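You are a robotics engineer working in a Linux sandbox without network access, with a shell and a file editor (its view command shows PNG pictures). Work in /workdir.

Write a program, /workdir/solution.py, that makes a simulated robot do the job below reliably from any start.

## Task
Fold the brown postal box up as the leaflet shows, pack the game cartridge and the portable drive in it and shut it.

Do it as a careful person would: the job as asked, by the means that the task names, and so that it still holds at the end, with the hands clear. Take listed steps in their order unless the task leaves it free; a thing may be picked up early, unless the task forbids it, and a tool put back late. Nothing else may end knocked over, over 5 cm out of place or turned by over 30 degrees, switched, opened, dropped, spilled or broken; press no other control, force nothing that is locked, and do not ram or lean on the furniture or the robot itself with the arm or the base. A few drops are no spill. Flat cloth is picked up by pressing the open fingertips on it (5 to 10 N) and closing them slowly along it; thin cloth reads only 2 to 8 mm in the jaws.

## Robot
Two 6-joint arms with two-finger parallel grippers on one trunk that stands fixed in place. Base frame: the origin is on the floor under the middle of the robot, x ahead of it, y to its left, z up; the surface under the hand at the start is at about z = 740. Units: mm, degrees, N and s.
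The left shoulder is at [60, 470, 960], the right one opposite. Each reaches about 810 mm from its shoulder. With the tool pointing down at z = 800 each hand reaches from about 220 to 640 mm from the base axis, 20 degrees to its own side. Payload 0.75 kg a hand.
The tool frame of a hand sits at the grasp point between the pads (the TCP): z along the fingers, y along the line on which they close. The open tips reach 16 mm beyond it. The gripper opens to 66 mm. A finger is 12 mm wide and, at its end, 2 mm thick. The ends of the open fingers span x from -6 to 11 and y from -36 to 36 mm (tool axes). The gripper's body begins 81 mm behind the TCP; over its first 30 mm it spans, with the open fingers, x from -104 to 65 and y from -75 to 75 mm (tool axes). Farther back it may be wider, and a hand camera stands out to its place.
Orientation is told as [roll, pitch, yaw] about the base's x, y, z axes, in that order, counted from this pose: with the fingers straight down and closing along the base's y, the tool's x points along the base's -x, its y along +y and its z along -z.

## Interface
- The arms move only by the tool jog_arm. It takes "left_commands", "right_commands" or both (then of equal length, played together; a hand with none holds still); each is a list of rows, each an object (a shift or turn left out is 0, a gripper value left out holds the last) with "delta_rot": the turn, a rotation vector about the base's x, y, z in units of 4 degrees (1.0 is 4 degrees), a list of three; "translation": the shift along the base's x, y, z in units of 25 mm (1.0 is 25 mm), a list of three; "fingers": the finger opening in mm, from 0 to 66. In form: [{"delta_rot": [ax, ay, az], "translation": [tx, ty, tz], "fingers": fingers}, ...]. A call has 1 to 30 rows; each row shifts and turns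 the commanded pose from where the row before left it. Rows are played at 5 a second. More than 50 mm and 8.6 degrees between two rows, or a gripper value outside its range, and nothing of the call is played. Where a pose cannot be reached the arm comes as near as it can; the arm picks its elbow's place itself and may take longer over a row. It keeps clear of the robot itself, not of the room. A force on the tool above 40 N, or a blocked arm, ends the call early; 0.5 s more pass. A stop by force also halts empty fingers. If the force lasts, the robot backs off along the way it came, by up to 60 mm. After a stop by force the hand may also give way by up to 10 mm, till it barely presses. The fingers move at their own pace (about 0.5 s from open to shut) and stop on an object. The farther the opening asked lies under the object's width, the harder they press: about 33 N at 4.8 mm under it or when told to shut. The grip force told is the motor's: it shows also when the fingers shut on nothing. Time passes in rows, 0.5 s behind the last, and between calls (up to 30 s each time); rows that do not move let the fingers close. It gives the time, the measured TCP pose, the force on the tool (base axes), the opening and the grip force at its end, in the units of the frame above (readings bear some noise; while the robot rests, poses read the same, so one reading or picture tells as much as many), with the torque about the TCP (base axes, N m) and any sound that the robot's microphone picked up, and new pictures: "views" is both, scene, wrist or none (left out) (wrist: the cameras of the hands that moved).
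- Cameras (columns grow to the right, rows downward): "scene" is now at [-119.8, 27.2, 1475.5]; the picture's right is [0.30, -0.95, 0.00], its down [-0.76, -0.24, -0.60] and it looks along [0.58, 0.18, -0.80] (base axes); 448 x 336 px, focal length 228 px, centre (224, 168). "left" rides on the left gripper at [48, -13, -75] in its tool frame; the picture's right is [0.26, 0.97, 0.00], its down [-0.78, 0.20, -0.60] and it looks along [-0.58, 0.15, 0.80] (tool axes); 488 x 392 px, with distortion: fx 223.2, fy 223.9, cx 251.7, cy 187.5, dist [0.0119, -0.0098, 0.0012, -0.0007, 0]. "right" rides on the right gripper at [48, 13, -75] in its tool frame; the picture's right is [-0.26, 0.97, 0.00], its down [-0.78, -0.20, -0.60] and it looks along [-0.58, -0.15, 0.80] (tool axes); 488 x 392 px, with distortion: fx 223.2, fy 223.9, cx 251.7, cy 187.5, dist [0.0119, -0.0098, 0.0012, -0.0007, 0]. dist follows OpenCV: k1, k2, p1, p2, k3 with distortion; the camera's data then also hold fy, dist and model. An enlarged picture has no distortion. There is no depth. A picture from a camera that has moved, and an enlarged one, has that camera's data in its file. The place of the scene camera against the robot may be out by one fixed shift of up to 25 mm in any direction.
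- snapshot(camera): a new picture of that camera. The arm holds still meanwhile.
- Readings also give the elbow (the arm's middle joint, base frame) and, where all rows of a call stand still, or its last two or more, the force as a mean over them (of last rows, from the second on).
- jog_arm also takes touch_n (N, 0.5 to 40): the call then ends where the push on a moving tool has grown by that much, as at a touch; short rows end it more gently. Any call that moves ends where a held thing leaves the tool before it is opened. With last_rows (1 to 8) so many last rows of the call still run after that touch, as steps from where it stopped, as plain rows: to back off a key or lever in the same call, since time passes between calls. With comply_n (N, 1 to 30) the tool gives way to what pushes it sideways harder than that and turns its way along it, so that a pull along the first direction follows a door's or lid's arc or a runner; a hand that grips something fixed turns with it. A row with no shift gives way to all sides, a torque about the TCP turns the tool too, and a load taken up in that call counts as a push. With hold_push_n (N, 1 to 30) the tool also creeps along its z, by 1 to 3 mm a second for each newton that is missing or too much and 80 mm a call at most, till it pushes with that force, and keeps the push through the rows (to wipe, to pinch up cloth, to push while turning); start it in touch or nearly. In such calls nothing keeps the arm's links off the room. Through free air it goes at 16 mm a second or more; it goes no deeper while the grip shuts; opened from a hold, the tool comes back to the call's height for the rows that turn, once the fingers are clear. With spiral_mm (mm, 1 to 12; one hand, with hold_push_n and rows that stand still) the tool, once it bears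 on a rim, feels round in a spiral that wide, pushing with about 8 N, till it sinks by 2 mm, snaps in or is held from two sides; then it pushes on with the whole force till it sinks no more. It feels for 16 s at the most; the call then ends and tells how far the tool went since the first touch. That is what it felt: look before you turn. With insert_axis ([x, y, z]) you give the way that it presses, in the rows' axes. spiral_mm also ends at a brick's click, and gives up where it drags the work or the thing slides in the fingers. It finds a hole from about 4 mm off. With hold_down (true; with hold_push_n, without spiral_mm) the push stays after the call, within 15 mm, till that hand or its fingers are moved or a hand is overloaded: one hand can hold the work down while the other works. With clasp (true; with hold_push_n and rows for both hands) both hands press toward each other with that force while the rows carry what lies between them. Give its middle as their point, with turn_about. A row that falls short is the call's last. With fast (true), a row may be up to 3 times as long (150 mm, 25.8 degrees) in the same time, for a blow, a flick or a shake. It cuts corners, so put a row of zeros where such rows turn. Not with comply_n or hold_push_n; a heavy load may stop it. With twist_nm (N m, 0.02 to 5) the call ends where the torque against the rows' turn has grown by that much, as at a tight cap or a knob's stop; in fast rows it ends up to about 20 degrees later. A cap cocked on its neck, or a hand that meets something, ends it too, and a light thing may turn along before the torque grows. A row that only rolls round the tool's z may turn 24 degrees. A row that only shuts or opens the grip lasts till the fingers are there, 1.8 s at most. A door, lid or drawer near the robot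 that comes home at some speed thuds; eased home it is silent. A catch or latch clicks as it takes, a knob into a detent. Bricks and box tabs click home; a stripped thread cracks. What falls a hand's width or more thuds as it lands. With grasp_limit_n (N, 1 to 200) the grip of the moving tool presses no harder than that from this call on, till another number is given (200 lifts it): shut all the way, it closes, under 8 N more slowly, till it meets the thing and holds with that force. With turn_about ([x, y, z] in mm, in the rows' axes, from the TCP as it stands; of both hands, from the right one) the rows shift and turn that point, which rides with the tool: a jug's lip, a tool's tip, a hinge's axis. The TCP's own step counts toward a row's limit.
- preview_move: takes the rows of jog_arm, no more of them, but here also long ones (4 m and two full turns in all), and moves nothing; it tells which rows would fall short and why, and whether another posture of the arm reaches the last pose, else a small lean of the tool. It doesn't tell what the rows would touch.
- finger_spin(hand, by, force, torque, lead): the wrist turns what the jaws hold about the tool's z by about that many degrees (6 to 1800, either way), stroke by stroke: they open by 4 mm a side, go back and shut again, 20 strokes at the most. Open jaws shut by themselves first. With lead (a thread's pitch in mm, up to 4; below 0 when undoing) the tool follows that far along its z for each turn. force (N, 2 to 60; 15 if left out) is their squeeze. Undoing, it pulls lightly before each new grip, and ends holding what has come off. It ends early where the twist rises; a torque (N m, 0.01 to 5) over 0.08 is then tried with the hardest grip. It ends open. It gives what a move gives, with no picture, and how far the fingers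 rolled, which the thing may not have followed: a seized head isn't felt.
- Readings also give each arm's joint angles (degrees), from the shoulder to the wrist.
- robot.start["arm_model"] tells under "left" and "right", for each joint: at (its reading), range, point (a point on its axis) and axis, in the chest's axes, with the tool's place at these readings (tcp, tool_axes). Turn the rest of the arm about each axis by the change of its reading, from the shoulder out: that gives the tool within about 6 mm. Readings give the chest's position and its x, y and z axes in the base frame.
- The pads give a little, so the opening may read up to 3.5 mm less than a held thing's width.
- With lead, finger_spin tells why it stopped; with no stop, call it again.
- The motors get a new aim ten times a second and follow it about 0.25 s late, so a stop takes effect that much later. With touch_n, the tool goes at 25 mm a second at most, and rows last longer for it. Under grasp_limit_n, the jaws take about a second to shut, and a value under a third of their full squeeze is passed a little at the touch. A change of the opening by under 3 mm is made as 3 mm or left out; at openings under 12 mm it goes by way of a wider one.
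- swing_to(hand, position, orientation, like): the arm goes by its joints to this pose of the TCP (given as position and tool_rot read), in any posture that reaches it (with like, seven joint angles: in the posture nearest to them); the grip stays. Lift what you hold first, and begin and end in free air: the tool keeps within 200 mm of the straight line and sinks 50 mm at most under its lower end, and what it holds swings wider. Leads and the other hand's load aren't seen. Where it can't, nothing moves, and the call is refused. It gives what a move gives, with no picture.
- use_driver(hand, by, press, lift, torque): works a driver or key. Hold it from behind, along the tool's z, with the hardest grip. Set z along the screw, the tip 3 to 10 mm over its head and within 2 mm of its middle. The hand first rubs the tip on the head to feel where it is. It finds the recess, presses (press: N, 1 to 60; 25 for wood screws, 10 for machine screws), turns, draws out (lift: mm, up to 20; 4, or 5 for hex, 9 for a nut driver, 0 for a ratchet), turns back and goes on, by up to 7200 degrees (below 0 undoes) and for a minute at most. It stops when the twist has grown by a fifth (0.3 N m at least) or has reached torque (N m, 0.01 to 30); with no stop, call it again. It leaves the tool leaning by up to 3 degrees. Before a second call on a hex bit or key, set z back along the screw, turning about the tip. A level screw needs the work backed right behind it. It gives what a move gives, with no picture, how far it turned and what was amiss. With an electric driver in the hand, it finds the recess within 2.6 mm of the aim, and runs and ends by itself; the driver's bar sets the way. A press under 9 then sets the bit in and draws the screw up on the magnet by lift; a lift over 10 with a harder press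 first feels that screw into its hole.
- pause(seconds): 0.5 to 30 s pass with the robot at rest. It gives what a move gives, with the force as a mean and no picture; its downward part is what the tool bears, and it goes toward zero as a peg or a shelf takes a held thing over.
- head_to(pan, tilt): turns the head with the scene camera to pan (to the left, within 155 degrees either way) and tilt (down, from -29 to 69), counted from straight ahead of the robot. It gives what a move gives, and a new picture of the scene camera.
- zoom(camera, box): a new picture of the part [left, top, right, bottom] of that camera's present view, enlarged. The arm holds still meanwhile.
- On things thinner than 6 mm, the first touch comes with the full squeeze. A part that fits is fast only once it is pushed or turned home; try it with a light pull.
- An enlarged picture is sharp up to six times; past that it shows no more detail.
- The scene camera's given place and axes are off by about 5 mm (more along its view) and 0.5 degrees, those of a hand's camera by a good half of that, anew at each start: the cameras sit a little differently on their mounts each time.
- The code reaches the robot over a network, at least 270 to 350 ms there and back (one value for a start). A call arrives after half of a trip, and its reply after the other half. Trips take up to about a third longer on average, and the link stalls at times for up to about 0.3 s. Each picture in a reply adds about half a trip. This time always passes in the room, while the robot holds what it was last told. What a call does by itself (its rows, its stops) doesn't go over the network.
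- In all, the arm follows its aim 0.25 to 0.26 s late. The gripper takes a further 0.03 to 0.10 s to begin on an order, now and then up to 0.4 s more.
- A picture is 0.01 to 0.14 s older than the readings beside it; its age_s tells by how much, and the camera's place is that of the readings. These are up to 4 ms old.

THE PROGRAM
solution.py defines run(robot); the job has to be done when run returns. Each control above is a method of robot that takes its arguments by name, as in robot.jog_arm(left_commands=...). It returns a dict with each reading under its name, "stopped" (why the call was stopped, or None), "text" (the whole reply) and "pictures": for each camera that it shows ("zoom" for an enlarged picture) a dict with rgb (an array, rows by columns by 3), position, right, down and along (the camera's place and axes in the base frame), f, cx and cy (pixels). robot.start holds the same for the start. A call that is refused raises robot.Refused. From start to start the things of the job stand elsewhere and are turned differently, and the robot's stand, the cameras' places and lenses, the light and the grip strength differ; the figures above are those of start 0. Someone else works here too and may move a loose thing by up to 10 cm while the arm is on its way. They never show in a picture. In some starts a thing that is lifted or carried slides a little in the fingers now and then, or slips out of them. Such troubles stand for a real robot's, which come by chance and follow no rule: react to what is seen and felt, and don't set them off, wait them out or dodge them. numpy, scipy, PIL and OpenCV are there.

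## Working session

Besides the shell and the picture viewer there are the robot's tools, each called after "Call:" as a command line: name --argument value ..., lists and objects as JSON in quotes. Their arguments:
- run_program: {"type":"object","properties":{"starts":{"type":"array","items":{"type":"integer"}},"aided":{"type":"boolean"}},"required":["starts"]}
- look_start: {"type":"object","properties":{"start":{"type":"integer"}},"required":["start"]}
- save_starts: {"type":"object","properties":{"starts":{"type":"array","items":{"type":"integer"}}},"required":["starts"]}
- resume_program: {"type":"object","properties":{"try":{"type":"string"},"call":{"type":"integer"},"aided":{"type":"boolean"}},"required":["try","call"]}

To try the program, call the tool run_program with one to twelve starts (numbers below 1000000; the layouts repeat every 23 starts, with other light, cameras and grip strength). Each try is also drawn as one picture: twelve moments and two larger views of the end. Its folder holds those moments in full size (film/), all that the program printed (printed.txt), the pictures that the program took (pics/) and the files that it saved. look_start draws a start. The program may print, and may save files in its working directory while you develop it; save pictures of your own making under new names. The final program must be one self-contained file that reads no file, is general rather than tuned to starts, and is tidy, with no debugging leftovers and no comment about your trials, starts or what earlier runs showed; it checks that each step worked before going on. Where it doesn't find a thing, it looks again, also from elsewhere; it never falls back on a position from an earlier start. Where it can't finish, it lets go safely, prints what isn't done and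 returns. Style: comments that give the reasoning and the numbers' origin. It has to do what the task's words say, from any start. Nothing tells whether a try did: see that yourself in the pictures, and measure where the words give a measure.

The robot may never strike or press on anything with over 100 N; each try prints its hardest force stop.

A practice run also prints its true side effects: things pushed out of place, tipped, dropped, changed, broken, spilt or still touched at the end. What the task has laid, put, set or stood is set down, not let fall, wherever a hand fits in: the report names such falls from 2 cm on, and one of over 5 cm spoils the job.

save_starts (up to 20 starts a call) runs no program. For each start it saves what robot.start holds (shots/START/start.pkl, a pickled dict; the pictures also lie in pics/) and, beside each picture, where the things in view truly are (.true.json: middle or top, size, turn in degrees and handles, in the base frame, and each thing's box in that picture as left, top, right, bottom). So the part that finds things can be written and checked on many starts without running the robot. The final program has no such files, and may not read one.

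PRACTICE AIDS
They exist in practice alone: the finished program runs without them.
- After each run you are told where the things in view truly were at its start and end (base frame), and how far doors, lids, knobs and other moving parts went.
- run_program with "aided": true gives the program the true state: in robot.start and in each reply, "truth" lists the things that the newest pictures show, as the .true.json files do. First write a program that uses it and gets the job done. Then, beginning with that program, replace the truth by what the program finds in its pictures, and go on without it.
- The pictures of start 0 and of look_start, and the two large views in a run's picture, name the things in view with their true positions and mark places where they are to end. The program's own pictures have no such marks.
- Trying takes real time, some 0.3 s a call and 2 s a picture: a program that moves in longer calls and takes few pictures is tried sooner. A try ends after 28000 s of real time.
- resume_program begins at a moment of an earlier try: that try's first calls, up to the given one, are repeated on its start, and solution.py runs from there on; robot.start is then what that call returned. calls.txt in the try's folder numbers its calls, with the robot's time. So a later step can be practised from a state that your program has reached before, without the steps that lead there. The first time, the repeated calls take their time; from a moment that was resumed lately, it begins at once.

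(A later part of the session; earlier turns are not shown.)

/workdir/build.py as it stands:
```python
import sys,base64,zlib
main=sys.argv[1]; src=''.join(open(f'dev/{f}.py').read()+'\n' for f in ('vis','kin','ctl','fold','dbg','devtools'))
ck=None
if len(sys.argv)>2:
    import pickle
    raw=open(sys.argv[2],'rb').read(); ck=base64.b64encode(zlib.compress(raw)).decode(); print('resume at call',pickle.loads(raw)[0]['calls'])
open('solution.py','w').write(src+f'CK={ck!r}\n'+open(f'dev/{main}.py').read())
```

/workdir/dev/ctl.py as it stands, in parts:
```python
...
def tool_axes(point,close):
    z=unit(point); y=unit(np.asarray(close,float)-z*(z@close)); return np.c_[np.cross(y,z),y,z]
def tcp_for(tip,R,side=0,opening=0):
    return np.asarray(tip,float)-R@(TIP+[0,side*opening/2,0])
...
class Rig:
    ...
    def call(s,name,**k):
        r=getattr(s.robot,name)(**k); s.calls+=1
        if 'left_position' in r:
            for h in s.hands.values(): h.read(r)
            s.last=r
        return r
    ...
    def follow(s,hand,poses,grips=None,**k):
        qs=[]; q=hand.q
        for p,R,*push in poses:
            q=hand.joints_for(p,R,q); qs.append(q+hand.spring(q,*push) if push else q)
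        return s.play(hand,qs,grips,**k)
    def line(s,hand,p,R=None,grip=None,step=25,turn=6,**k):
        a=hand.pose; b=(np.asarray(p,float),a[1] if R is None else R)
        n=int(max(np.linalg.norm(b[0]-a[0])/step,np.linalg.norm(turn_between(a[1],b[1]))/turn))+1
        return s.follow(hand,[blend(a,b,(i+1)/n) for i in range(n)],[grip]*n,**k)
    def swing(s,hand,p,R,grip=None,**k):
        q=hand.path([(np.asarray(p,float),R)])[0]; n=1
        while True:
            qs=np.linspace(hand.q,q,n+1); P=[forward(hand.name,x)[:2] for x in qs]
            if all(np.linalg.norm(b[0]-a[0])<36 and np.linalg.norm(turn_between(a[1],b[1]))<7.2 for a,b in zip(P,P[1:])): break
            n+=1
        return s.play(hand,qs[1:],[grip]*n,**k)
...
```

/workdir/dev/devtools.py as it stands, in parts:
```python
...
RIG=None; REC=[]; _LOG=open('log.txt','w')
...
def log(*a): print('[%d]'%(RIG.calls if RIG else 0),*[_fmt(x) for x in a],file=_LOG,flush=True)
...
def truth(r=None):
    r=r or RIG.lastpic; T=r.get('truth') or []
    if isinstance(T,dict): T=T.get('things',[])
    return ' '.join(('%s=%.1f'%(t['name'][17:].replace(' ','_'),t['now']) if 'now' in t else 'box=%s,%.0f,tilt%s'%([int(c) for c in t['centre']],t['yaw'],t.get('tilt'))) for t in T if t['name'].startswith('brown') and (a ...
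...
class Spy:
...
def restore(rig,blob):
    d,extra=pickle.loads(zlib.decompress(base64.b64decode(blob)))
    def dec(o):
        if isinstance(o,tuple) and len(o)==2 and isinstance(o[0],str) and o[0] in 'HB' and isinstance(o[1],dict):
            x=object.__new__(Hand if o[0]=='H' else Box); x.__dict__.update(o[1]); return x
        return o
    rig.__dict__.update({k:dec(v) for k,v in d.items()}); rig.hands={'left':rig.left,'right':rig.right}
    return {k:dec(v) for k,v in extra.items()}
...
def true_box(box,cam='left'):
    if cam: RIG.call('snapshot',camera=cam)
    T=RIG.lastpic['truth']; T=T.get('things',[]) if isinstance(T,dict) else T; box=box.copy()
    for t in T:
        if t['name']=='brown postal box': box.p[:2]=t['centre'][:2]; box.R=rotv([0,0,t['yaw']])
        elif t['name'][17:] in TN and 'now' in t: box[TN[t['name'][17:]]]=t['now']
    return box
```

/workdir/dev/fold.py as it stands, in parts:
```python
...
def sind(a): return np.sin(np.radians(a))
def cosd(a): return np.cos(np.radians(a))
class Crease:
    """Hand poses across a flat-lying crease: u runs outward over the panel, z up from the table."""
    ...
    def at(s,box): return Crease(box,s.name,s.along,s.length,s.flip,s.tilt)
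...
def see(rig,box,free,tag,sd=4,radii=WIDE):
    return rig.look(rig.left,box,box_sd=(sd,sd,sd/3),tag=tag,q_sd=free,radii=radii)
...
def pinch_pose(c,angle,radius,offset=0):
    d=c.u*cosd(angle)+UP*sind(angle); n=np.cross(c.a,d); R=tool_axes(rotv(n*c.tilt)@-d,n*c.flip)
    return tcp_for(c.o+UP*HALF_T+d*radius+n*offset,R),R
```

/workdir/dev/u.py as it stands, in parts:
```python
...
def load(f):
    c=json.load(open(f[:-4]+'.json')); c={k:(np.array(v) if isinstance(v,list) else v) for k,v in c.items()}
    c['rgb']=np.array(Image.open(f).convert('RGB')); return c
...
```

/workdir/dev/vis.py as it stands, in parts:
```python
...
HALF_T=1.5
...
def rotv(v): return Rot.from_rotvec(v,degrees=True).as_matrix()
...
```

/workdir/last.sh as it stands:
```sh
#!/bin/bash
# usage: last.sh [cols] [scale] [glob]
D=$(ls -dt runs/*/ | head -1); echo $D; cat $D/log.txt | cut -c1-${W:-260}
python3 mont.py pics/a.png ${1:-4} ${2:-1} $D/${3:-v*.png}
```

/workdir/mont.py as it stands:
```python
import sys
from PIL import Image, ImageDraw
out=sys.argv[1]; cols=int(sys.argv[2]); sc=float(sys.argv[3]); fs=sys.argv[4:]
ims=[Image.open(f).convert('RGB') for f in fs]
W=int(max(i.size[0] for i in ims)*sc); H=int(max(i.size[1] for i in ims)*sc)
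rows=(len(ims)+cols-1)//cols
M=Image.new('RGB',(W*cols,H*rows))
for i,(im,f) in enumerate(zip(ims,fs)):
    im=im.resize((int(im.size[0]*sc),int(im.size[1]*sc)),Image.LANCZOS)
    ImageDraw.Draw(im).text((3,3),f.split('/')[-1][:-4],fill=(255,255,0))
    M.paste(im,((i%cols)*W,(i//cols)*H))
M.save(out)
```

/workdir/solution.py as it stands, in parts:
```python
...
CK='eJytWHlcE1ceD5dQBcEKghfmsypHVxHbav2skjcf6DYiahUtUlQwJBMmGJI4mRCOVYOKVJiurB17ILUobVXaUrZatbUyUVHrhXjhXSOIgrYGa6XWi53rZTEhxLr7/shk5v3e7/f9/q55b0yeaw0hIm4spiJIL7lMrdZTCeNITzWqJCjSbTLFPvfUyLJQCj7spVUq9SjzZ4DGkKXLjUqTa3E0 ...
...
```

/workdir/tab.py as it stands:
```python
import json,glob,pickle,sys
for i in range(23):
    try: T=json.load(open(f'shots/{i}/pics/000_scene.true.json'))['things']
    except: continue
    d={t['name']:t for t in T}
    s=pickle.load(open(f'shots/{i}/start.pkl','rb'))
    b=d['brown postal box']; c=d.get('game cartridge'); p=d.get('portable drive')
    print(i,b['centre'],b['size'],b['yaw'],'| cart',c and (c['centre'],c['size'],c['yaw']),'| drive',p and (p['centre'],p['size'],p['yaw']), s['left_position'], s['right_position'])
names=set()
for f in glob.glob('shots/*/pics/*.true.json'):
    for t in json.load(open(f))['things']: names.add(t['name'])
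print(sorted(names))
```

```bash
cd /workdir && cat dev/fold.py dev/devtools.py dev/p1.py dev/dbg.py
```

```text
SPRING=21.0
WIDE=(40,25,14,8,4,3)
def sind(a): return np.sin(np.radians(a))
def cosd(a): return np.cos(np.radians(a))
class Crease:
    """Hand poses across a flat-lying crease: u runs outward over the panel, z up from the table."""
    def __init__(s,box,name,along,length,flip=1,tilt=0):
        Rs,ps=box.frames(); k=IDX[name]; j=PARENT[k]
        s.name,s.along,s.length,s.flip,s.tilt=name,along,length,flip,tilt
        a=Rs[j]@AXIS[k]; s.a=unit(a*[1,1,0]); s.u=np.cross(UP,s.a)
        s.o=Rs[j]@(PIVOT[k]+abs(AXIS[k])*along)+ps[j]; s.o[2]=TABLE
    def at(s,box): return Crease(box,s.name,s.along,s.length,s.flip,s.tilt)
    def pose(s,u,z,lean,opening,press=None,inward=0,share=0):
        c=s.u*cosd(lean)+UP*sind(lean); R=tool_axes(rotv(c*s.tilt)@(s.u*sind(lean)-UP*cosd(lean)),c*s.flip)
        low=-4.75*np.sign(R[2,0])*min(1,abs(s.tilt)/3); foot=s.o+s.u*(u-2.8)+UP*z
        p=foot-R@(TIP+[low,-s.flip*(opening/2+2.8),0])
        return (p,R) if press is None else (p,R,-UP*press-s.u*inward,foot+c*opening*share)
    def local(s,P): return np.array([(P-s.o)@s.u,P[2]-TABLE])
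    def opening_for(s,u,angle,lean):
        e=np.array([s.length*cosd(angle)+HALF_T*sind(angle),s.length*sind(angle)-HALF_T*cosd(angle)+HALF_T])-[u-2.8,2.5]
        return e@[cosd(lean),sind(lean)]-2.8-0.0875*max(0,e@[-sind(lean),cosd(lean)])
def see(rig,box,free,tag,sd=4,radii=WIDE):
    return rig.look(rig.left,box,box_sd=(sd,sd,sd/3),tag=tag,q_sd=free,radii=radii)
def raise_panel(rig,box,name,along,length,target):
    L=rig.left; g0=min(63,length+15); u0=length+3-g0; N=14; FLOOR=2.5
    options=[Crease(box,name,along,length,f,t) for f in (1,-1) for t in (0,-12,12,-22,22)]
    score=[min(L.ease([c.pose(u0,FLOOR,a,g) for a,g in ((-3,g0),(15,g0),(30,g0),(45,g0),(35,20))]),15)-abs(c.tilt)/4 for c in options]
    c=options[int(np.argmax(score))]; log(name,'flip',c.flip,'tilt',c.tilt,'ease',max(score))
    def tips(tag):
        p,R=L.pose; log('   ',tag,'A',c.local(L.tip(-c.flip)),'B',c.local(L.tip(c.flip)),'lean %.1f'%np.degrees(np.arcsin(c.flip*R[2,1])),'F',L.force,'g',L.opening,L.squeeze)
    rig.swing(L,*c.pose(u0,90,-3,g0),grip=g0); rig.sync(L)
    rig.line(L,*c.pose(u0,25,-3,g0),step=15); box=see(rig,box,{name:5},'above'); c=c.at(box); tips('above')
    for z in (15,8): rig.line(L,*c.pose(u0,z,-3,g0),step=4); tips('down')
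    rig.follow(L,[c.pose(u0,z,-2.5,g0,f,0,0.35) for z,f in ((5,0),(FLOOR,0),(FLOOR,3),(FLOOR,N/2),(FLOOR,N))],learn=False); tips('press')
    u0=c.local(L.tip(-c.flip))[0]; span=length-u0
    rig.follow(L,[c.pose(u0,FLOOR,-2.5,span,N,0,0.3)]*4,[span-4]*4,learn=False,grasp_limit_n=9); tips('close')
    leans=np.linspace(-2.5,42,13)[1:]
    rig.follow(L,[c.pose(u0,FLOOR,a,span-(a/17)**2,N,2) for a in leans],[span-18]*len(leans),learn=False); tips('lift')
    box[name]=58; box=see(rig,box,{name:10},'lift'); c=c.at(box); u0=c.local(L.tip(-c.flip))[0]; rest=box[name]-SPRING
    gs=np.linspace(L.opening,66,5)[1:]
    rig.follow(L,[c.pose(u0,FLOOR,42,g,6) for g in gs]+[c.pose(u0,FLOOR,a,66,6) for a in np.linspace(42,0,9)[1:]],list(gs)+[66]*8,learn=False,grasp_limit_n=200); tips('back')
    box[name]=rest; box=see(rig,box,{name:10},'back'); c=c.at(box); u0=c.local(L.tip(-c.flip))[0]
    start=box[name]; end=target+SPRING-6
    angles=np.linspace(start-8,end,16); leans=np.interp(angles,[start,end],[0,33]); gs=[min(66,c.opening_for(u0,t,a)) for t,a in zip(angles,leans)]
    rig.follow(L,[c.pose(u0,FLOOR,a,g,6) for a,g in zip(leans,gs)],gs,learn=False); tips('over')
    lean,g=33,gs[-1]; box[name]=end
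    for _ in range(4):
        box=see(rig,box,{name:8},'over'); miss=target+SPRING-box[name]
        if miss<1: break
        lean+=miss*0.85; rig.follow(L,[c.pose(u0,FLOOR,lean,g,6)]*2,learn=False); tips('more'); box[name]+=miss
    gs=np.linspace(g,60,6)[1:]
    rig.follow(L,[c.pose(u0,FLOOR,lean,x,4) for x in gs]+[c.pose(u0,z,lean,60) for z in (5,20,40,65,90)],list(gs)+[60]*5,learn=False)
    box[name]-=SPRING
    return see(rig,box,{name:6},'done')
def pinch_pose(c,angle,radius,offset=0):
    d=c.u*cosd(angle)+UP*sind(angle); n=np.cross(c.a,d); R=tool_axes(rotv(n*c.tilt)@-d,n*c.flip)
    return tcp_for(c.o+UP*HALF_T+d*radius+n*offset,R),R
import pickle,base64,zlib,time
np.set_printoptions(suppress=True,precision=1,linewidth=200)
RIG=None; REC=[]; _LOG=open('log.txt','w')
def _fmt(a): return '%.2f'%a if isinstance(a,(float,np.floating)) else str(a)
def log(*a): print('[%d]'%(RIG.calls if RIG else 0),*[_fmt(x) for x in a],file=_LOG,flush=True)
def say(*a): log(*a); print('[%d]'%(RIG.calls if RIG else 0),*[_fmt(x) for x in a])
def angles(box): return ' '.join('%s=%.0f'%(n.replace(' ','_'),a) for n,a in zip(NAMES,box.q) if abs(a)>0.5)
def truth(r=None):
    r=r or RIG.lastpic; T=r.get('truth') or []
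    if isinstance(T,dict): T=T.get('things',[])
    return ' '.join(('%s=%.1f'%(t['name'][17:].replace(' ','_'),t['now']) if 'now' in t else 'box=%s,%.0f,tilt%s'%([int(c) for c in t['centre']],t['yaw'],t.get('tilt'))) for t in T if t['name'].startswith('brown') and (abs(t.get('now',0))>0.6 or t['name']=='brown postal box'))
def show(tag,v,box,info):
    cv2.imwrite('v%03d_%s.png'%(RIG.calls,tag),draw(v,box,1)[...,::-1])
    log('see',tag,info['n'],info['share'],box.p[:2],box.yaw,angles(box),'cam',info['x'][-6:],'| T',truth())
class Spy:
    def __init__(s,robot): s._r=robot; s.start=robot.start; s.Refused=robot.Refused
    def __getattr__(s,n):
        f=getattr(s._r,n)
        def g(**k):
            r=f(**k)
            if RIG and 'left_position' in r:
                REC.append((n,k,{a:b for a,b in r.items() if a not in('pictures','truth','text')},{h:RIG.hands[h].cmd for h in RIG.hands})); pickle.dump(REC,open('rec.pkl','wb'))
            if r.get('pictures') and RIG: RIG.lastpic={'truth':r.get('truth')}
            for a in r:
                if 'sound' in a or 'hear' in a or 'micro' in a: log('SOUND',a,r[a])
            return r
        return g
def checkpoint(name,**extra):
    d={k:v for k,v in RIG.__dict__.items() if k not in('robot','last','info')}
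    enc=lambda o:('H',o.__dict__) if isinstance(o,Hand) else ('B',o.__dict__) if isinstance(o,Box) else o
    d={k:enc(v) for k,v in d.items() if k!='hands'}
    pickle.dump((d,{k:enc(v) for k,v in extra.items()}),open('ck_%s.pkl'%name,'wb')); log('CHECKPOINT',name,RIG.calls)
def restore(rig,blob):
    d,extra=pickle.loads(zlib.decompress(base64.b64decode(blob)))
    def dec(o):
        if isinstance(o,tuple) and len(o)==2 and isinstance(o[0],str) and o[0] in 'HB' and isinstance(o[1],dict):
            x=object.__new__(Hand if o[0]=='H' else Box); x.__dict__.update(o[1]); return x
        return o
    rig.__dict__.update({k:dec(v) for k,v in d.items()}); rig.hands={'left':rig.left,'right':rig.right}
    return {k:dec(v) for k,v in extra.items()}
def rep(h,box,tag=''):
    p,R=h.pose; loc=lambda P:box.R.T@(P-[*box.p[:2],TABLE])
    log(tag,h.name,'tip-',loc(h.tip(-1)),'tip+',loc(h.tip(1)),'z',(box.R.T@R[:,2]).round(2).tolist(),'err',p-h.pose_at(h.goal)[0],'F',h.force,'g',h.opening,h.squeeze)
def spy(P,half=50,tag='',cam='right'):
    if getattr(RIG,'spyview',None) is None or RIG.spyview[0]!=cam:
        pic=RIG.call('snapshot',camera=cam)['pictures'][cam]; v=View(pic); RIG.spyview=(cam,v.p,v.R,v.f,v.c,v.size)
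    _,p,R,f,c,size=RIG.spyview; d=(np.array(P,float)-p)@R; u,w=np.clip(d[:2]/d[2]*f+c,[half,half*.8],size-[half,half*.8])
    r=RIG.call('zoom',camera=cam,box=[int(u-half),int(w-half*.8),int(u+half),int(w+half*.8)])
    im=r['pictures']['zoom']['rgb']; cv2.imwrite('z%03d_%s.png'%(RIG.calls,tag),(255*(np.array(im)/255)**0.7).astype(np.uint8)[::-1,::-1,::-1]); log('spy',tag,truth())
TN={'left side':'side-','right side':'side+','left front ear':'front ear-','right front ear':'front ear+','left back ear':'back ear-','right back ear':'back ear+','front wall':'front','wall top':'top','inner wall':'inner','back wall':'back','lid':'lid','left lid wing':'wing-','right lid wing':'wing+','lid flap':'flap'}
def true_box(box,cam='left'):
    if cam: RIG.call('snapshot',camera=cam)
    T=RIG.lastpic['truth']; T=T.get('things',[]) if isinstance(T,dict) else T; box=box.copy()
    for t in T:
        if t['name']=='brown postal box': box.p[:2]=t['centre'][:2]; box.R=rotv([0,0,t['yaw']])
        elif t['name'][17:] in TN and 'now' in t: box[TN[t['name'][17:]]]=t['now']
    return box
def run(robot):
    global RIG
    robot=Spy(robot); RIG=rig=Rig(robot)
    box=restore(rig,CK)['box']; L=rig.left; n='side-'
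    for goal,hold in ((100,0),(100,10),(120,0),(120,0),(135,0),(135,10),(60,0),(40,0),(100,0)):
        box=true_box(box); c=Crease(box,n,20,48.1,1,12); a=float(np.clip(box[n],55,120))
        rig.swing(L,*pinch_pose(c,a,70),grip=30); rig.line(L,*pinch_pose(c,a,17),step=12); rig.follow(L,[pinch_pose(c,a,17)]*3,[0]*3)
        rig.follow(L,[pinch_pose(c,t,16) for t in np.linspace(a,goal,int(abs(goal-a)/5)+2)[1:]],learn=False,views='wrist'); held=truth(); t0=rig.last['time']
        if hold: rig.call('pause',seconds=hold)
        back=max(goal-25,55)
        rig.follow(L,[pinch_pose(c,t,r) for t,r in ((goal,17),(goal,18),(goal-8,20),(goal-16,25),(back,35),(back,50),(back,70))] if goal>70 else [pinch_pose(c,t,r) for t,r in ((goal,17),(goal,18),(goal+8,20),(goal+12,25),(goal+15,35),(goal+15,50),(goal+15,70))],[35]*7,learn=False,views='wrist'); r1=truth()
        rig.call('pause',seconds=5); rig.call('snapshot',camera='left'); log(goal,hold,'held',held,'\n     rest',r1,'\n     later',truth())
def draw(v,box,sc=2,found=None):
    im=cv2.resize((255*(v.rgb/255)**0.75).astype(np.uint8),None,fx=sc,fy=sc,interpolation=cv2.INTER_CUBIC).copy()
    cs,_=cv2.findContours(cv2.resize(v.hidden,None,fx=sc,fy=sc,interpolation=cv2.INTER_NEAREST),cv2.RETR_LIST,cv2.CHAIN_APPROX_SIMPLE); cv2.drawContours(im,cs,-1,(90,90,160),1)
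    e=edges(v,box)
    if len(e['i']):
        wh,val=find_edges(v,e,3); good=((abs(wh)<1.5)&(val>0)).any(1)
        for uv,g,f in zip(e['uv'],good,e['faint']):
            cv2.circle(im,tuple(np.round((uv*sc-.5)*8).astype(int)),10,((0,255,255) if f else (0,255,0)) if g else ((255,0,255) if f else (255,0,0)),-1,cv2.LINE_AA,3)
    return im
def tile(ims,cols,path):
    H=max(i.shape[0] for i in ims);W=max(i.shape[1] for i in ims); M=np.zeros((H*((len(ims)+cols-1)//cols),W*cols,3),np.uint8)
    for k,i in enumerate(ims): M[k//cols*H:k//cols*H+i.shape[0],k%cols*W:k%cols*W+i.shape[1]]=i
    cv2.imwrite(path,M[...,::-1])
```

View /workdir/start0/pics/000_scene.png

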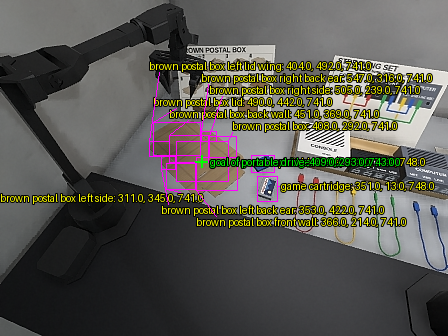

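```bash
cd /workdir && cat runs/023_start20/log.txt | cut -c1-250; ls pics; python3 tab.py | cut -c1-200
```

```text
[61] 100 0 held box=[431, 293, 741],-5,tilt0 left_side=98.9 right_side=0.8 right_front_ear=1.0 
     rest box=[438, 295, 742],-5,tilt0 left_side=58.5 right_side=0.8 right_front_ear=1.0 
     later box=[438, 295, 742],-5,tilt0 left_side=58.5 right_side=0.8 right_front_ear=1.0
[70] 100 10 held box=[435, 298, 741],-6,tilt0 left_side=99.2 right_side=0.8 right_front_ear=0.9 
     rest box=[445, 299, 741],-6,tilt0 left_side=58.5 right_side=0.8 right_front_ear=0.9 
     later box=[445, 299, 741],-6,tilt0 left_side=58.5 right_side=0.8 right_front_ear=0.9
[78] 120 0 held box=[441, 304, 741],-7,tilt0 left_side=119.5 front_wall=0.7 right_side=0.7 right_front_ear=0.8 
     rest box=[464, 304, 742],-6,tilt0 left_side=62.8 right_side=0.7 right_front_ear=0.8 
     later box=[464, 304, 742],-6,tilt0 left_side=62.8 right_side=0.7 right_front_ear=0.8
[86] 120 0 held box=[460, 310, 741],-6,tilt0 left_side=119.4 front_wall=0.7 right_side=0.7 right_front_ear=0.7 
     rest box=[478, 311, 741],-6,tilt0 left_side=64.8 right_side=0.7 right_front_ear=0.7 
     later box=[478, 311, 741],-6,tilt0 left_side=64.8 right_side=0.7 right_front_ear=0.7
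[94] 135 0 held box=[476, 313, 741],-6,tilt0 left_side=134.5 right_side=0.7 right_front_ear=0.7 
     rest box=[492, 316, 742],-5,tilt0 left_side=70.7 right_side=0.7 right_front_ear=0.7 
     later box=[492, 316, 742],-5,tilt0 left_side=70.7 right_side=0.7 right_front_ear=0.7
[103] 135 10 held box=[491, 317, 741],-5,tilt0 left_side=133.8 right_side=0.7 
     rest box=[502, 319, 742],-5,tilt0 left_side=79.8 right_side=0.7 
     later box=[502, 319, 742],-5,tilt0 left_side=79.8 right_side=0.7
[111] 60 0 held box=[498, 318, 742],-5,tilt0 left_side=61.4 right_side=0.7 
     rest box=[498, 317, 741],-5,tilt0 left_side=63.9 right_side=0.7 
     later box=[498, 317, 741],-5,tilt0 left_side=63.9 right_side=0.7
[119] 40 0 held box=[496, 322, 742],-5,tilt0 left_side=42.0 
     rest box=[496, 322, 742],-5,tilt0 left_side=63.3 
     later box=[496, 322, 742],-5,tilt0 left_side=63.3
[127] 100 0 held box=[494, 327, 742],-6,tilt0 left_side=99.9 back_wall=-0.7 front_wall=0.8 right_front_ear=0.8 
     rest box=[494, 327, 742],-6,tilt0 left_side=79.2 front_wall=0.8 right_front_ear=0.8 
     later box=[494, 327, 742],-6,tilt0 left_side=79.2 front_wall=0.8 right_front_ear=0.8
a.png
b.png
m0.png
m1.png
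ortho_raw.png
0 [408.0, 292.0, 741.0] [173.0, 128.0, 3.0] -29.0 | cart ([351.0, 13.0, 748.0], [86.0, 54.0, 16.0], 175.0) | drive ([458.0, 53.0, 748.0], [80.0, 50.0, 16.0], 136.0) [407.2, 333.3, 1057.1] [397.2, -599
1 [311.0, 251.0, 741.0] [173.0, 128.0, 3.0] -19.0 | cart ([539.0, 64.0, 748.0], [86.0, 54.0, 16.0], 69.0) | drive ([443.0, 56.0, 748.0], [80.0, 50.0, 16.0], -99.0) [309.1, 333.4, 1036.2] [348.3, -44.1
2 [459.0, 327.0, 741.0] [173.0, 128.0, 3.0] 29.0 | cart ([341.0, 6.0, 748.0], [86.0, 54.0, 16.0], -138.0) | drive ([514.0, 60.0, 748.0], [80.0, 50.0, 16.0], -163.0) [415.3, 407.1, 1025.5] [350.8, -12.
3 [317.0, 311.0, 741.0] [173.0, 128.0, 3.0] -112.0 | cart ([259.0, 74.0, 748.0], [86.0, 54.0, 16.0], 177.0) | drive ([527.0, 50.0, 748.0], [80.0, 50.0, 16.0], -81.0) [342.7, 396.6, 1032.7] [409.5, -55
4 [434.0, 273.0, 741.0] [173.0, 128.0, 3.0] -91.0 | cart ([367.0, 1.0, 748.0], [86.0, 54.0, 16.0], -152.0) | drive ([508.0, 20.0, 748.0], [80.0, 50.0, 16.0], 12.0) [339.7, 297.7, 1032.5] [394.7, -604.
5 [363.0, 370.0, 741.0] [173.0, 128.0, 3.0] -36.0 | cart ([419.0, -35.0, 748.0], [86.0, 54.0, 16.0], 15.0) | drive ([436.0, 91.0, 748.0], [80.0, 50.0, 16.0], 24.0) [360.9, 451.5, 1015.3] [351.2, 1.7, 
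6 [483.0, 377.0, 741.0] [173.0, 128.0, 3.0] -54.0 | cart ([324.0, -25.0, 748.0], [86.0, 54.0, 16.0], 44.0) | drive ([462.0, 58.0, 748.0], [80.0, 50.0, 16.0], -158.0) [365.2, 448.0, 1074.2] [407.1, -56
7 [360.0, 288.0, 741.0] [173.0, 128.0, 3.0] -62.0 | cart ([339.0, -12.0, 748.0], [86.0, 54.0, 16.0], 168.0) | drive ([506.0, 93.0, 748.0], [80.0, 50.0, 16.0], -80.0) [378.7, 411.9, 1063.5] [351.2, -3.
8 [362.0, 318.0, 741.0] [173.0, 128.0, 3.0] -62.0 | cart ([253.0, 44.0, 748.0], [86.0, 54.0, 16.0], -129.0) | drive ([388.0, 60.0, 748.0], [80.0, 50.0, 16.0], -163.0) [332.3, 473.5, 1020.3] [282.7, 42
9 [366.0, 327.0, 741.0] [173.0, 128.0, 3.0] -30.0 | cart ([306.0, 44.0, 748.0], [86.0, 54.0, 16.0], -159.0) | drive ([467.0, 59.0, 748.0], [80.0, 50.0, 16.0], -46.0) [389.8, 426.0, 970.3] [286.9, 12.3
10 [335.0, 294.0, 741.0] [173.0, 128.0, 3.0] -73.0 | cart ([313.0, 51.0, 748.0], [86.0, 54.0, 16.0], -139.0) | drive ([517.0, 55.0, 748.0], [80.0, 50.0, 16.0], -139.0) [333.2, 471.3, 983.3] [408.8, -5
11 [363.0, 320.0, 741.0] [173.0, 128.0, 3.0] -76.0 | cart ([282.0, 25.0, 748.0], [86.0, 54.0, 16.0], -53.0) | drive ([486.0, 33.0, 748.0], [80.0, 50.0, 16.0], 46.0) [375.8, 462.7, 1022.0] [350.8, -21.
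12 [417.0, 341.0, 741.0] [173.0, 128.0, 3.0] -91.0 | cart ([430.0, 151.0, 748.0], [86.0, 54.0, 16.0], -78.0) | drive ([462.0, 18.0, 748.0], [80.0, 50.0, 16.0], -158.0) [351.5, 400.0, 997.0] [405.1, -5
13 [458.0, 323.0, 741.0] [173.0, 128.0, 3.0] 7.0 | cart ([312.0, 24.0, 748.0], [86.0, 54.0, 16.0], 101.0) | drive ([453.0, 4.0, 748.0], [80.0, 50.0, 16.0], -144.0) [357.3, 365.8, 1033.3] [286.5, 8.8, 
14 [392.0, 243.0, 741.0] [173.0, 128.0, 3.0] 12.0 | cart ([302.0, 2.0, 748.0], [86.0, 54.0, 16.0], -68.0) | drive ([439.0, 8.0, 748.0], [80.0, 50.0, 16.0], -21.0) [293.9, 337.2, 1032.7] [349.0, -35.5,
15 [349.0, 244.0, 741.0] [173.0, 128.0, 3.0] -87.0 | cart ([360.0, 19.0, 748.0], [86.0, 54.0, 16.0], -142.0) | drive ([549.0, 74.0, 748.0], [80.0, 50.0, 16.0], 50.0) [403.0, 383.5, 1074.4] [400.8, -59
16 [317.0, 251.0, 741.0] [173.0, 128.0, 3.0] -84.0 | cart ([335.0, 34.0, 748.0], [86.0, 54.0, 16.0], -109.0) | drive ([608.0, 94.0, 748.0], [80.0, 50.0, 16.0], 127.0) [335.4, 454.3, 992.4] [402.7, -58
17 [460.0, 299.0, 741.0] [173.0, 128.0, 3.0] 63.0 | cart ([328.0, -26.0, 748.0], [86.0, 54.0, 16.0], -15.0) | drive ([541.0, 34.0, 748.0], [80.0, 50.0, 16.0], -21.0) [389.7, 367.8, 1036.6] [397.5, -59
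18 [433.0, 377.0, 741.0] [173.0, 128.0, 3.0] -124.0 | cart ([283.0, 152.0, 748.0], [86.0, 54.0, 16.0], 83.0) | drive ([442.0, -8.0, 748.0], [80.0, 50.0, 16.0], -50.0) [265.5, 421.3, 988.6] [409.0, -55
19 [385.0, 303.0, 741.0] [173.0, 128.0, 3.0] -111.0 | cart ([275.0, 36.0, 748.0], [86.0, 54.0, 16.0], -45.0) | drive ([410.0, 66.0, 748.0], [80.0, 50.0, 16.0], -61.0) [423.2, 428.5, 1073.9] [404.7, -5
20 [403.0, 299.0, 741.0] [173.0, 128.0, 3.0] 0.0 | cart ([425.0, 71.0, 748.0], [86.0, 54.0, 16.0], 82.0) | drive ([379.0, -37.0, 748.0], [80.0, 50.0, 16.0], 175.0) [368.1, 410.8, 1007.1] [285.1, 25.6,
21 [425.0, 278.0, 741.0] [173.0, 128.0, 3.0] -80.0 | cart ([392.0, 24.0, 748.0], [86.0, 54.0, 16.0], 74.0) | drive ([517.0, 81.0, 748.0], [80.0, 50.0, 16.0], 142.0) [362.8, 418.7, 1056.8] [399.3, -591
22 [329.0, 251.0, 741.0] [173.0, 128.0, 3.0] -56.0 | cart ([317.0, 19.0, 748.0], [86.0, 54.0, 16.0], -128.0) | drive ([590.0, 85.0, 748.0], [80.0, 50.0, 16.0], 107.0) [345.1, 370.6, 973.0] [402.3, -58
['brown postal box', 'brown postal box back wall', 'brown postal box front wall', 'brown postal box inner wall', 'brown postal box inside', 'brown postal box left back ear', 'brown postal box left fro
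```

```bash
cd /workdir && python3 - <<'E'
import json,glob
f=sorted(glob.glob('shots/20/pics/*scene*.true.json'))[0]
T=json.load(open(f)); T=T.get('things',T) if isinstance(T,dict) else T
for t in T:
    if 'postal' in t['name'] or 'goal' in t['name']: print({k:v for k,v in t.items() if k not in('box',)})
E
ls runs/005_start20 runs/004_start0 runs/004_start0/pics | head -60
```

```text
{'name': 'brown postal box', 'centre': [403.0, 299.0, 741.0], 'size': [173.0, 128.0, 3.0], 'yaw': 0.0, 'tilt': 0, 'foot_top_z': [740.0, 743.0]}
{'name': 'brown postal box inside', 'top': [403.0, 301.0, 743.0], 'size': [146.0, 91.0], 'yaw': 0.0}
{'name': 'brown postal box inner wall', 'centre': [402.0, 156.0, 741.0], 'handles': [[402.0, 141.0, 741.0]], 'moves': 'turns', 'axis': [-1.0, 0.0, 0.0], 'pivot': [402.0, 180.0, 741.0], 'now': 0.0, 'shut_open': [90.0, 0.0]}
{'name': 'brown postal box back wall', 'centre': [403.0, 387.0, 741.0], 'moves': 'turns', 'axis': [1.0, 0.0, 0.0], 'pivot': [403.0, 363.0, 741.0], 'now': -0.0, 'shut_open': [90.0, 0.0]}
{'name': 'brown postal box left front ear', 'centre': [292.0, 209.0, 741.0], 'handles': [[302.0, 187.0, 741.0]], 'moves': 'turns', 'axis': [-1.0, 0.0, 0.0], 'pivot': [291.0, 239.0, 741.0], 'now': -0.0, 'shut_open': [90.0, 0.0]}
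{'name': 'brown postal box lid', 'centre': [404.0, 470.0, 741.0], 'moves': 'turns', 'axis': [1.0, 0.0, 0.0], 'pivot': [403.0, 411.0, 741.0], 'now': -0.0, 'shut_open': [90.0, 0.0]}
{'name': 'brown postal box left back ear', 'centre': [293.0, 387.0, 741.0], 'handles': [[303.0, 408.0, 741.0]], 'moves': 'turns', 'axis': [1.0, 0.0, 0.0], 'pivot': [292.0, 360.0, 741.0], 'now': 0.0, 'shut_open': [90.0, 0.0]}
{'name': 'brown postal box left lid wing', 'centre': [304.0, 473.0, 741.0], 'handles': [[290.0, 485.0, 741.0]], 'moves': 'turns', 'axis': [0.0, 1.0, 0.0], 'pivot': [322.0, 471.0, 741.0], 'now': 0.0, 'shut_open': [90.0, 0.0]}
{'name': 'brown postal box wall top', 'centre': [402.0, 183.0, 741.0], 'moves': 'turns', 'axis': [-1.0, 0.0, 0.0], 'pivot': [402.0, 187.0, 741.0], 'now': -0.0, 'shut_open': [90.0, 0.0]}
{'name': 'brown postal box front wall', 'centre': [403.0, 211.0, 741.0], 'moves': 'turns', 'axis': [-1.0, 0.0, 0.0], 'pivot': [403.0, 235.0, 741.0], 'now': -0.0, 'shut_open': [90.0, 0.0]}
{'name': 'brown postal box left side', 'centre': [292.0, 299.0, 741.0], 'moves': 'turns', 'axis': [0.0, 1.0, 0.0], 'pivot': [316.0, 299.0, 741.0], 'now': -0.0, 'shut_open': [90.0, 0.0]}
{'name': 'brown postal box lid flap', 'centre': [404.0, 549.0, 741.0], 'handles': [[404.0, 561.0, 741.0]], 'moves': 'turns', 'axis': [1.0, 0.0, 0.0], 'pivot': [404.0, 529.0, 741.0], 'now': 0.0, 'shut_open': [90.0, 0.0]}
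runs/004_start0:
calls.txt
film
film.png
pics
printed.txt
solution.py

runs/004_start0/pics:
000_left.json
000_left.png
000_right.json
000_right.png
000_scene.json
000_scene.png
002_scene.json
002_scene.png
003_zoom.json
003_zoom.png
004_zoom.json
004_zoom.png
005_zoom.json
005_zoom.png
006_zoom.json
006_zoom.png
007_zoom.json
007_zoom.png
008_zoom.json
008_zoom.png

runs/005_start20:
calls.txt
film
film.png
log.pkl
pics
printed.txt
solution.py
```

```bash
cd /workdir && cat >> dev/fold.py <<'E'
def push_pose(c,angle,radius,tool,opening):
    """The outer finger's tip on the outer face of the panel."""
    d=c.u*cosd(angle)+UP*sind(angle); n=np.cross(c.a,d)
    dt=c.u*cosd(tool)+UP*sind(tool); nt=np.cross(c.a,dt); R=tool_axes(rotv(nt*c.tilt)@-dt,nt*c.flip)
    return tcp_for(c.o+UP*HALF_T+d*radius-n*HALF_T,R,-c.flip,opening),R
E
cat > dev/p1.py <<'E'
def run(robot):
    global RIG
    robot=Spy(robot); RIG=rig=Rig(robot)
    box=restore(rig,CK)['box']; L=rig.left; n='side-'
    for goal,hold in ((150,0),(150,10),(165,0),(165,5),(165,20),(178,10)):
        box=true_box(box); c=Crease(box,n,20,48.1,1,12); a=float(np.clip(box[n],55,120))
        rig.swing(L,*pinch_pose(c,a,75),grip=24); box=see(rig,box,{n:3},'pre',radii=(14,8,4,3)); c=c.at(box)
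        rig.line(L,*pinch_pose(c,a,35),step=12); rig.follow(L,[pinch_pose(c,a,35)]*3,[0]*3)
        rig.follow(L,[pinch_pose(c,t,34.5) for t in np.linspace(a,132,int(abs(132-a)/5)+2)[1:]],learn=False,views='wrist'); log('pinched',truth())
        rig.follow(L,[pinch_pose(c,132,34.5)]*3,[18]*3,learn=False,views='wrist'); log('opened',truth())
        ts=np.linspace(122,goal,10); es=np.linspace(132,95,10)
        rig.follow(L,[push_pose(c,t,34.5,e,18) for t,e in zip(ts,es)][1:],learn=False,views='wrist'); log('pressed',truth(),L.force)
        if hold: rig.call('pause',seconds=hold)
        rig.follow(L,[push_pose(c,t,r,95,18) for t,r in ((goal-10,35),(140,36),(130,38),(120,42),(110,50),(100,60),(100,75))],learn=False,views='wrist'); r1=truth()
        log(goal,hold,'rest',r1)
E
python3 build.py p1 runs/022_start20/ck_end.pkl
```

```text
resume at call 53
```

Call:
resume_program --try "022_start20" --call 53 --aided true

```text
start 20: the program crashed; ended at 154 s after 34 calls; force stops 1, the hardest at 40 N; side effects: parcel left side is still touched; picture: runs/024_start20/film.png
truly, at the start (base frame, mm): brown postal box middle [403.0, 299.0, 741.0], turned 0.0 degrees; game cartridge middle [425.0, 71.0, 748.0], turned 82.0 degrees; brown postal box inside top [403.0, 301.0, 743.0], turned 0.0 degrees; portable drive middle [379.0, -37.0, 748.0], turned 175.0 degrees; video lead middle [310.0, -130.0, 743.0]; brown postal box inner wall middle [402.0, 156.0, 741.0], turned to 0.0 degrees (shut 90.0, open 0.0); brown postal box back wall middle [403.0, 387.0, 741.0], turned to -0.0 degrees (shut 90.0, open 0.0); brown postal box left front ear middle [292.0, 209.0, 741.0], turned to -0.0 degrees (shut 90.0, open 0.0); brown postal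 box lid middle [404.0, 470.0, 741.0], turned to -0.0 degrees (shut 90.0, open 0.0); brown postal box left back ear middle [293.0, 387.0, 741.0], turned to 0.0 degrees (shut 90.0, open 0.0); brown postal box left lid wing middle [304.0, 473.0, 741.0], turned to 0.0 degrees (shut 90.0, open 0.0); brown postal box wall top middle [402.0, 183.0, 741.0], turned to -0.0 degrees (shut 90.0, open 0.0); video plug middle [430.0, -102.0, 745.0], turned -90.0 degrees; brown postal box front wall middle [403.0, 211.0, 741.0], turned to -0.0 degrees (shut 90.0, open 0.0); brown postal box left side middle [292.0, 299.0, 741.0], turned to -0.0 degrees (shut 90.0, open 0.0); brown postal box lid flap middle [404.0, 549.0, 741.0], turned to 0.0 degrees (shut 90.0, open 0.0)
truly, at the end (base frame, mm): brown postal box middle [573.0, 323.0, 748.0], turned 7.0 degrees; game cartridge middle [425.0, 71.0, 748.0], turned 82.0 degrees; brown postal box inside top [573.0, 325.0, 750.0], turned 7.0 degrees; portable drive middle [379.0, -37.0, 748.0], turned 175.0 degrees; brown postal box left side middle [501.0, 315.0, 773.0], turned to 122.2 degrees (shut 90.0, open 0.0); brown postal box left back ear middle [491.0, 402.0, 772.0], turned to 0.0 degrees (shut 90.0, open 0.0); brown postal box back wall middle [563.0, 411.0, 748.0], turned to 0.1 degrees (shut 90.0, open 0.0); brown postal box left front ear middle [512.0, 225.0, 773.0], turned to -0.3 degrees (shut 90.0, open 0.0); brown postal box front wall middle [584.0, 236.0, 749.0], turned to 0.4 degrees (shut 90.0, open 0.0); brown postal box wall top middle [587.0, 209.0, 749.0], turned to 0.1 degrees (shut 90.0, open 0.0); brown postal box inner wall middle [590.0, 182.0, 749.0], turned to 0.0 degrees (shut 90.0, open 0.0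); brown postal box left lid wing middle [453.0, 484.0, 754.0], turned to 0.1 degrees (shut 90.0, open 0.0); brown postal box lid middle [553.0, 493.0, 748.0], turned to 0.0 degrees (shut 90.0, open 0.0); brown postal box right side middle [683.0, 337.0, 743.0], turned to 0.8 degrees (shut 90.0, open 0.0); brown postal box right back ear middle [672.0, 424.0, 743.0], turned to 0.5 degrees (shut 90.0, open 0.0); brown postal box right front ear middle [694.0, 247.0, 743.0], turned to 0.8 degrees (shut 90.0, open 0.0)
truly, parts that move: brown postal box inner wall turns from 90 (shut) to 0 (open) degrees: 0 at the start, 0 to 0 on the way, 0 at the end; brown postal box back wall turns from 90 (shut) to 0 (open) degrees: -0 at the start, -0.1 to 0.1 on the way, 0.1 at the end; brown postal box left front ear turns from 90 (shut) to 0 (open) degrees: -0 at the start, -0.3 to -0 on the way, -0.3 at the end; brown postal box lid turns from 90 (shut) to 0 (open) degrees: -0 at the start, -0 to -0 on the way, 0 at the end; brown postal box left back ear turns from 90 (shut) to 0 (open) degrees: 0 at the start, 0 to 0 on the way, 0 at the end; brown postal box left lid wing turns from 90 (shut) to 0 (open) degrees: 0 at the start, 0 to 0.1 on the way, 0.1 at the end; brown postal box wall top turns from 90 (shut) to 0 (open) degrees: -0 at the start, -0 to 0.1 on the way, 0.1 at the end; brown postal box front wall turns from 90 (shut) to 0 (open) degrees: -0 at the start, -0 to 0.5 on the way, 0.4 at the end
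Traceback (most recent call last):
  File "solution.py", line 552, in run
    rig.follow(L,[pinch_pose(c,t,34.5) for t in np.linspace(a,132,int(abs(132-a)/5)+2)[1:]],learn=False,views='wrist'); log('pinched',truth())
    ~~~~~~~~~~^^^^^^^^^^^^^^^^^^^^^^^^^^^^^^^^^^^^^^^^^^^^^^^^^^^^^^^^^^^^^^^^^^^^^^^^^^^^^^^^^^^^^^^^^^^^^^^^^^^^^^^^
  File "solution.py", line 357, in follow
    return s.play(hand,qs,grips,**k)
           ~~~~~~^^^^^^^^^^^^^^^^^^^
  File "solution.py", line 350, in play
    hand.cmd=hand.told; hand.sense[:]=0; raise Halted(trouble)
                                         ^^^^^^^^^^^^^^^^^^^^^
<run_path>.Halted: stopped in row 12 (left hand): the force on the tool passed its limit at 40 N (the readings are from after the stop); the commanded pose is now the measured one
```

```bash
cd /workdir && ./last.sh 3 1
```

```text
runs/024_start20/
[56] see pre 181 0.95 [431.5 294.6] -2.67 side-=58 side+=1 front_ear+=1 back_ear+=1 front=1 cam [ 0.1 -0.   0.1  0.  -0.2 -0. ] | T box=[433, 294, 742],-3,tilt0 left_side=58.5 right_side=0.9 right_front_ear=1.1
[59] pinched box=[429, 299, 741],-2,tilt0 left_side=132.2 right_side=0.9 right_front_ear=1.0
[60] opened box=[454, 299, 741],-2,tilt0 left_side=96.5 right_side=0.9 right_front_ear=1.0
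[61] pressed box=[475, 299, 742],-1,tilt0 left_side=70.3 right_side=0.9 right_front_ear=1.0 [ 8.4 -4.3 -5.7]
[62] 150 0 rest box=[476, 299, 742],0,tilt0 left_side=66.7 right_side=0.9 right_front_ear=1.0
[65] see pre 178 0.95 [475.8 299.1] -0.17 side-=67 side+=1 front_ear+=1 back_ear+=1 cam [ 0.  -0.  -0.1 -0.1  0.   0. ] | T box=[476, 299, 742],0,tilt0 left_side=66.7 right_side=0.9 right_front_ear=1.0
[68] pinched box=[476, 304, 741],0,tilt0 left_side=131.2 right_side=0.8 right_front_ear=0.9
[69] opened box=[484, 306, 741],0,tilt0 left_side=113.6 right_side=0.8 right_front_ear=0.9
[70] pressed box=[520, 308, 741],2,tilt0 left_side=73.1 right_side=0.8 right_front_ear=0.9 [ 9.5 -4.  -5.5]
[72] 150 10 rest box=[520, 308, 742],2,tilt0 left_side=70.3 right_side=0.8 right_front_ear=0.9
[75] see pre 172 0.97 [520.3 308.3] 2.19 side-=70 side+=1 front_ear+=1 back_ear+=1 cam [-0.  -0.  -0.1 -0.1  0.  -0. ] | T box=[520, 308, 742],2,tilt0 left_side=70.3 right_side=0.8 right_front_ear=0.9
[78] pinched box=[521, 311, 741],2,tilt0 left_side=131.1 right_side=0.8 right_front_ear=0.9
[79] opened box=[530, 313, 741],2,tilt0 left_side=114.3 right_side=0.8 right_front_ear=0.9
[80] pressed box=[566, 318, 741],4,tilt0 left_side=76.2 right_side=0.8 right_front_ear=0.8 [11.7 -5.  -5.8]
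[81] 165 0 rest box=[566, 318, 742],4,tilt0 left_side=72.2 right_side=0.8 right_front_ear=0.8
[84] see pre 168 0.96 [566.  317.9] 4.53 side-=72 side+=1 front_ear+=1 back_ear+=1 cam [-0.   0.  -0.1 -0.  -0.  -0. ] | T box=[566, 318, 742],4,tilt0 left_side=72.2 right_side=0.8 right_front_ear=0.8
```

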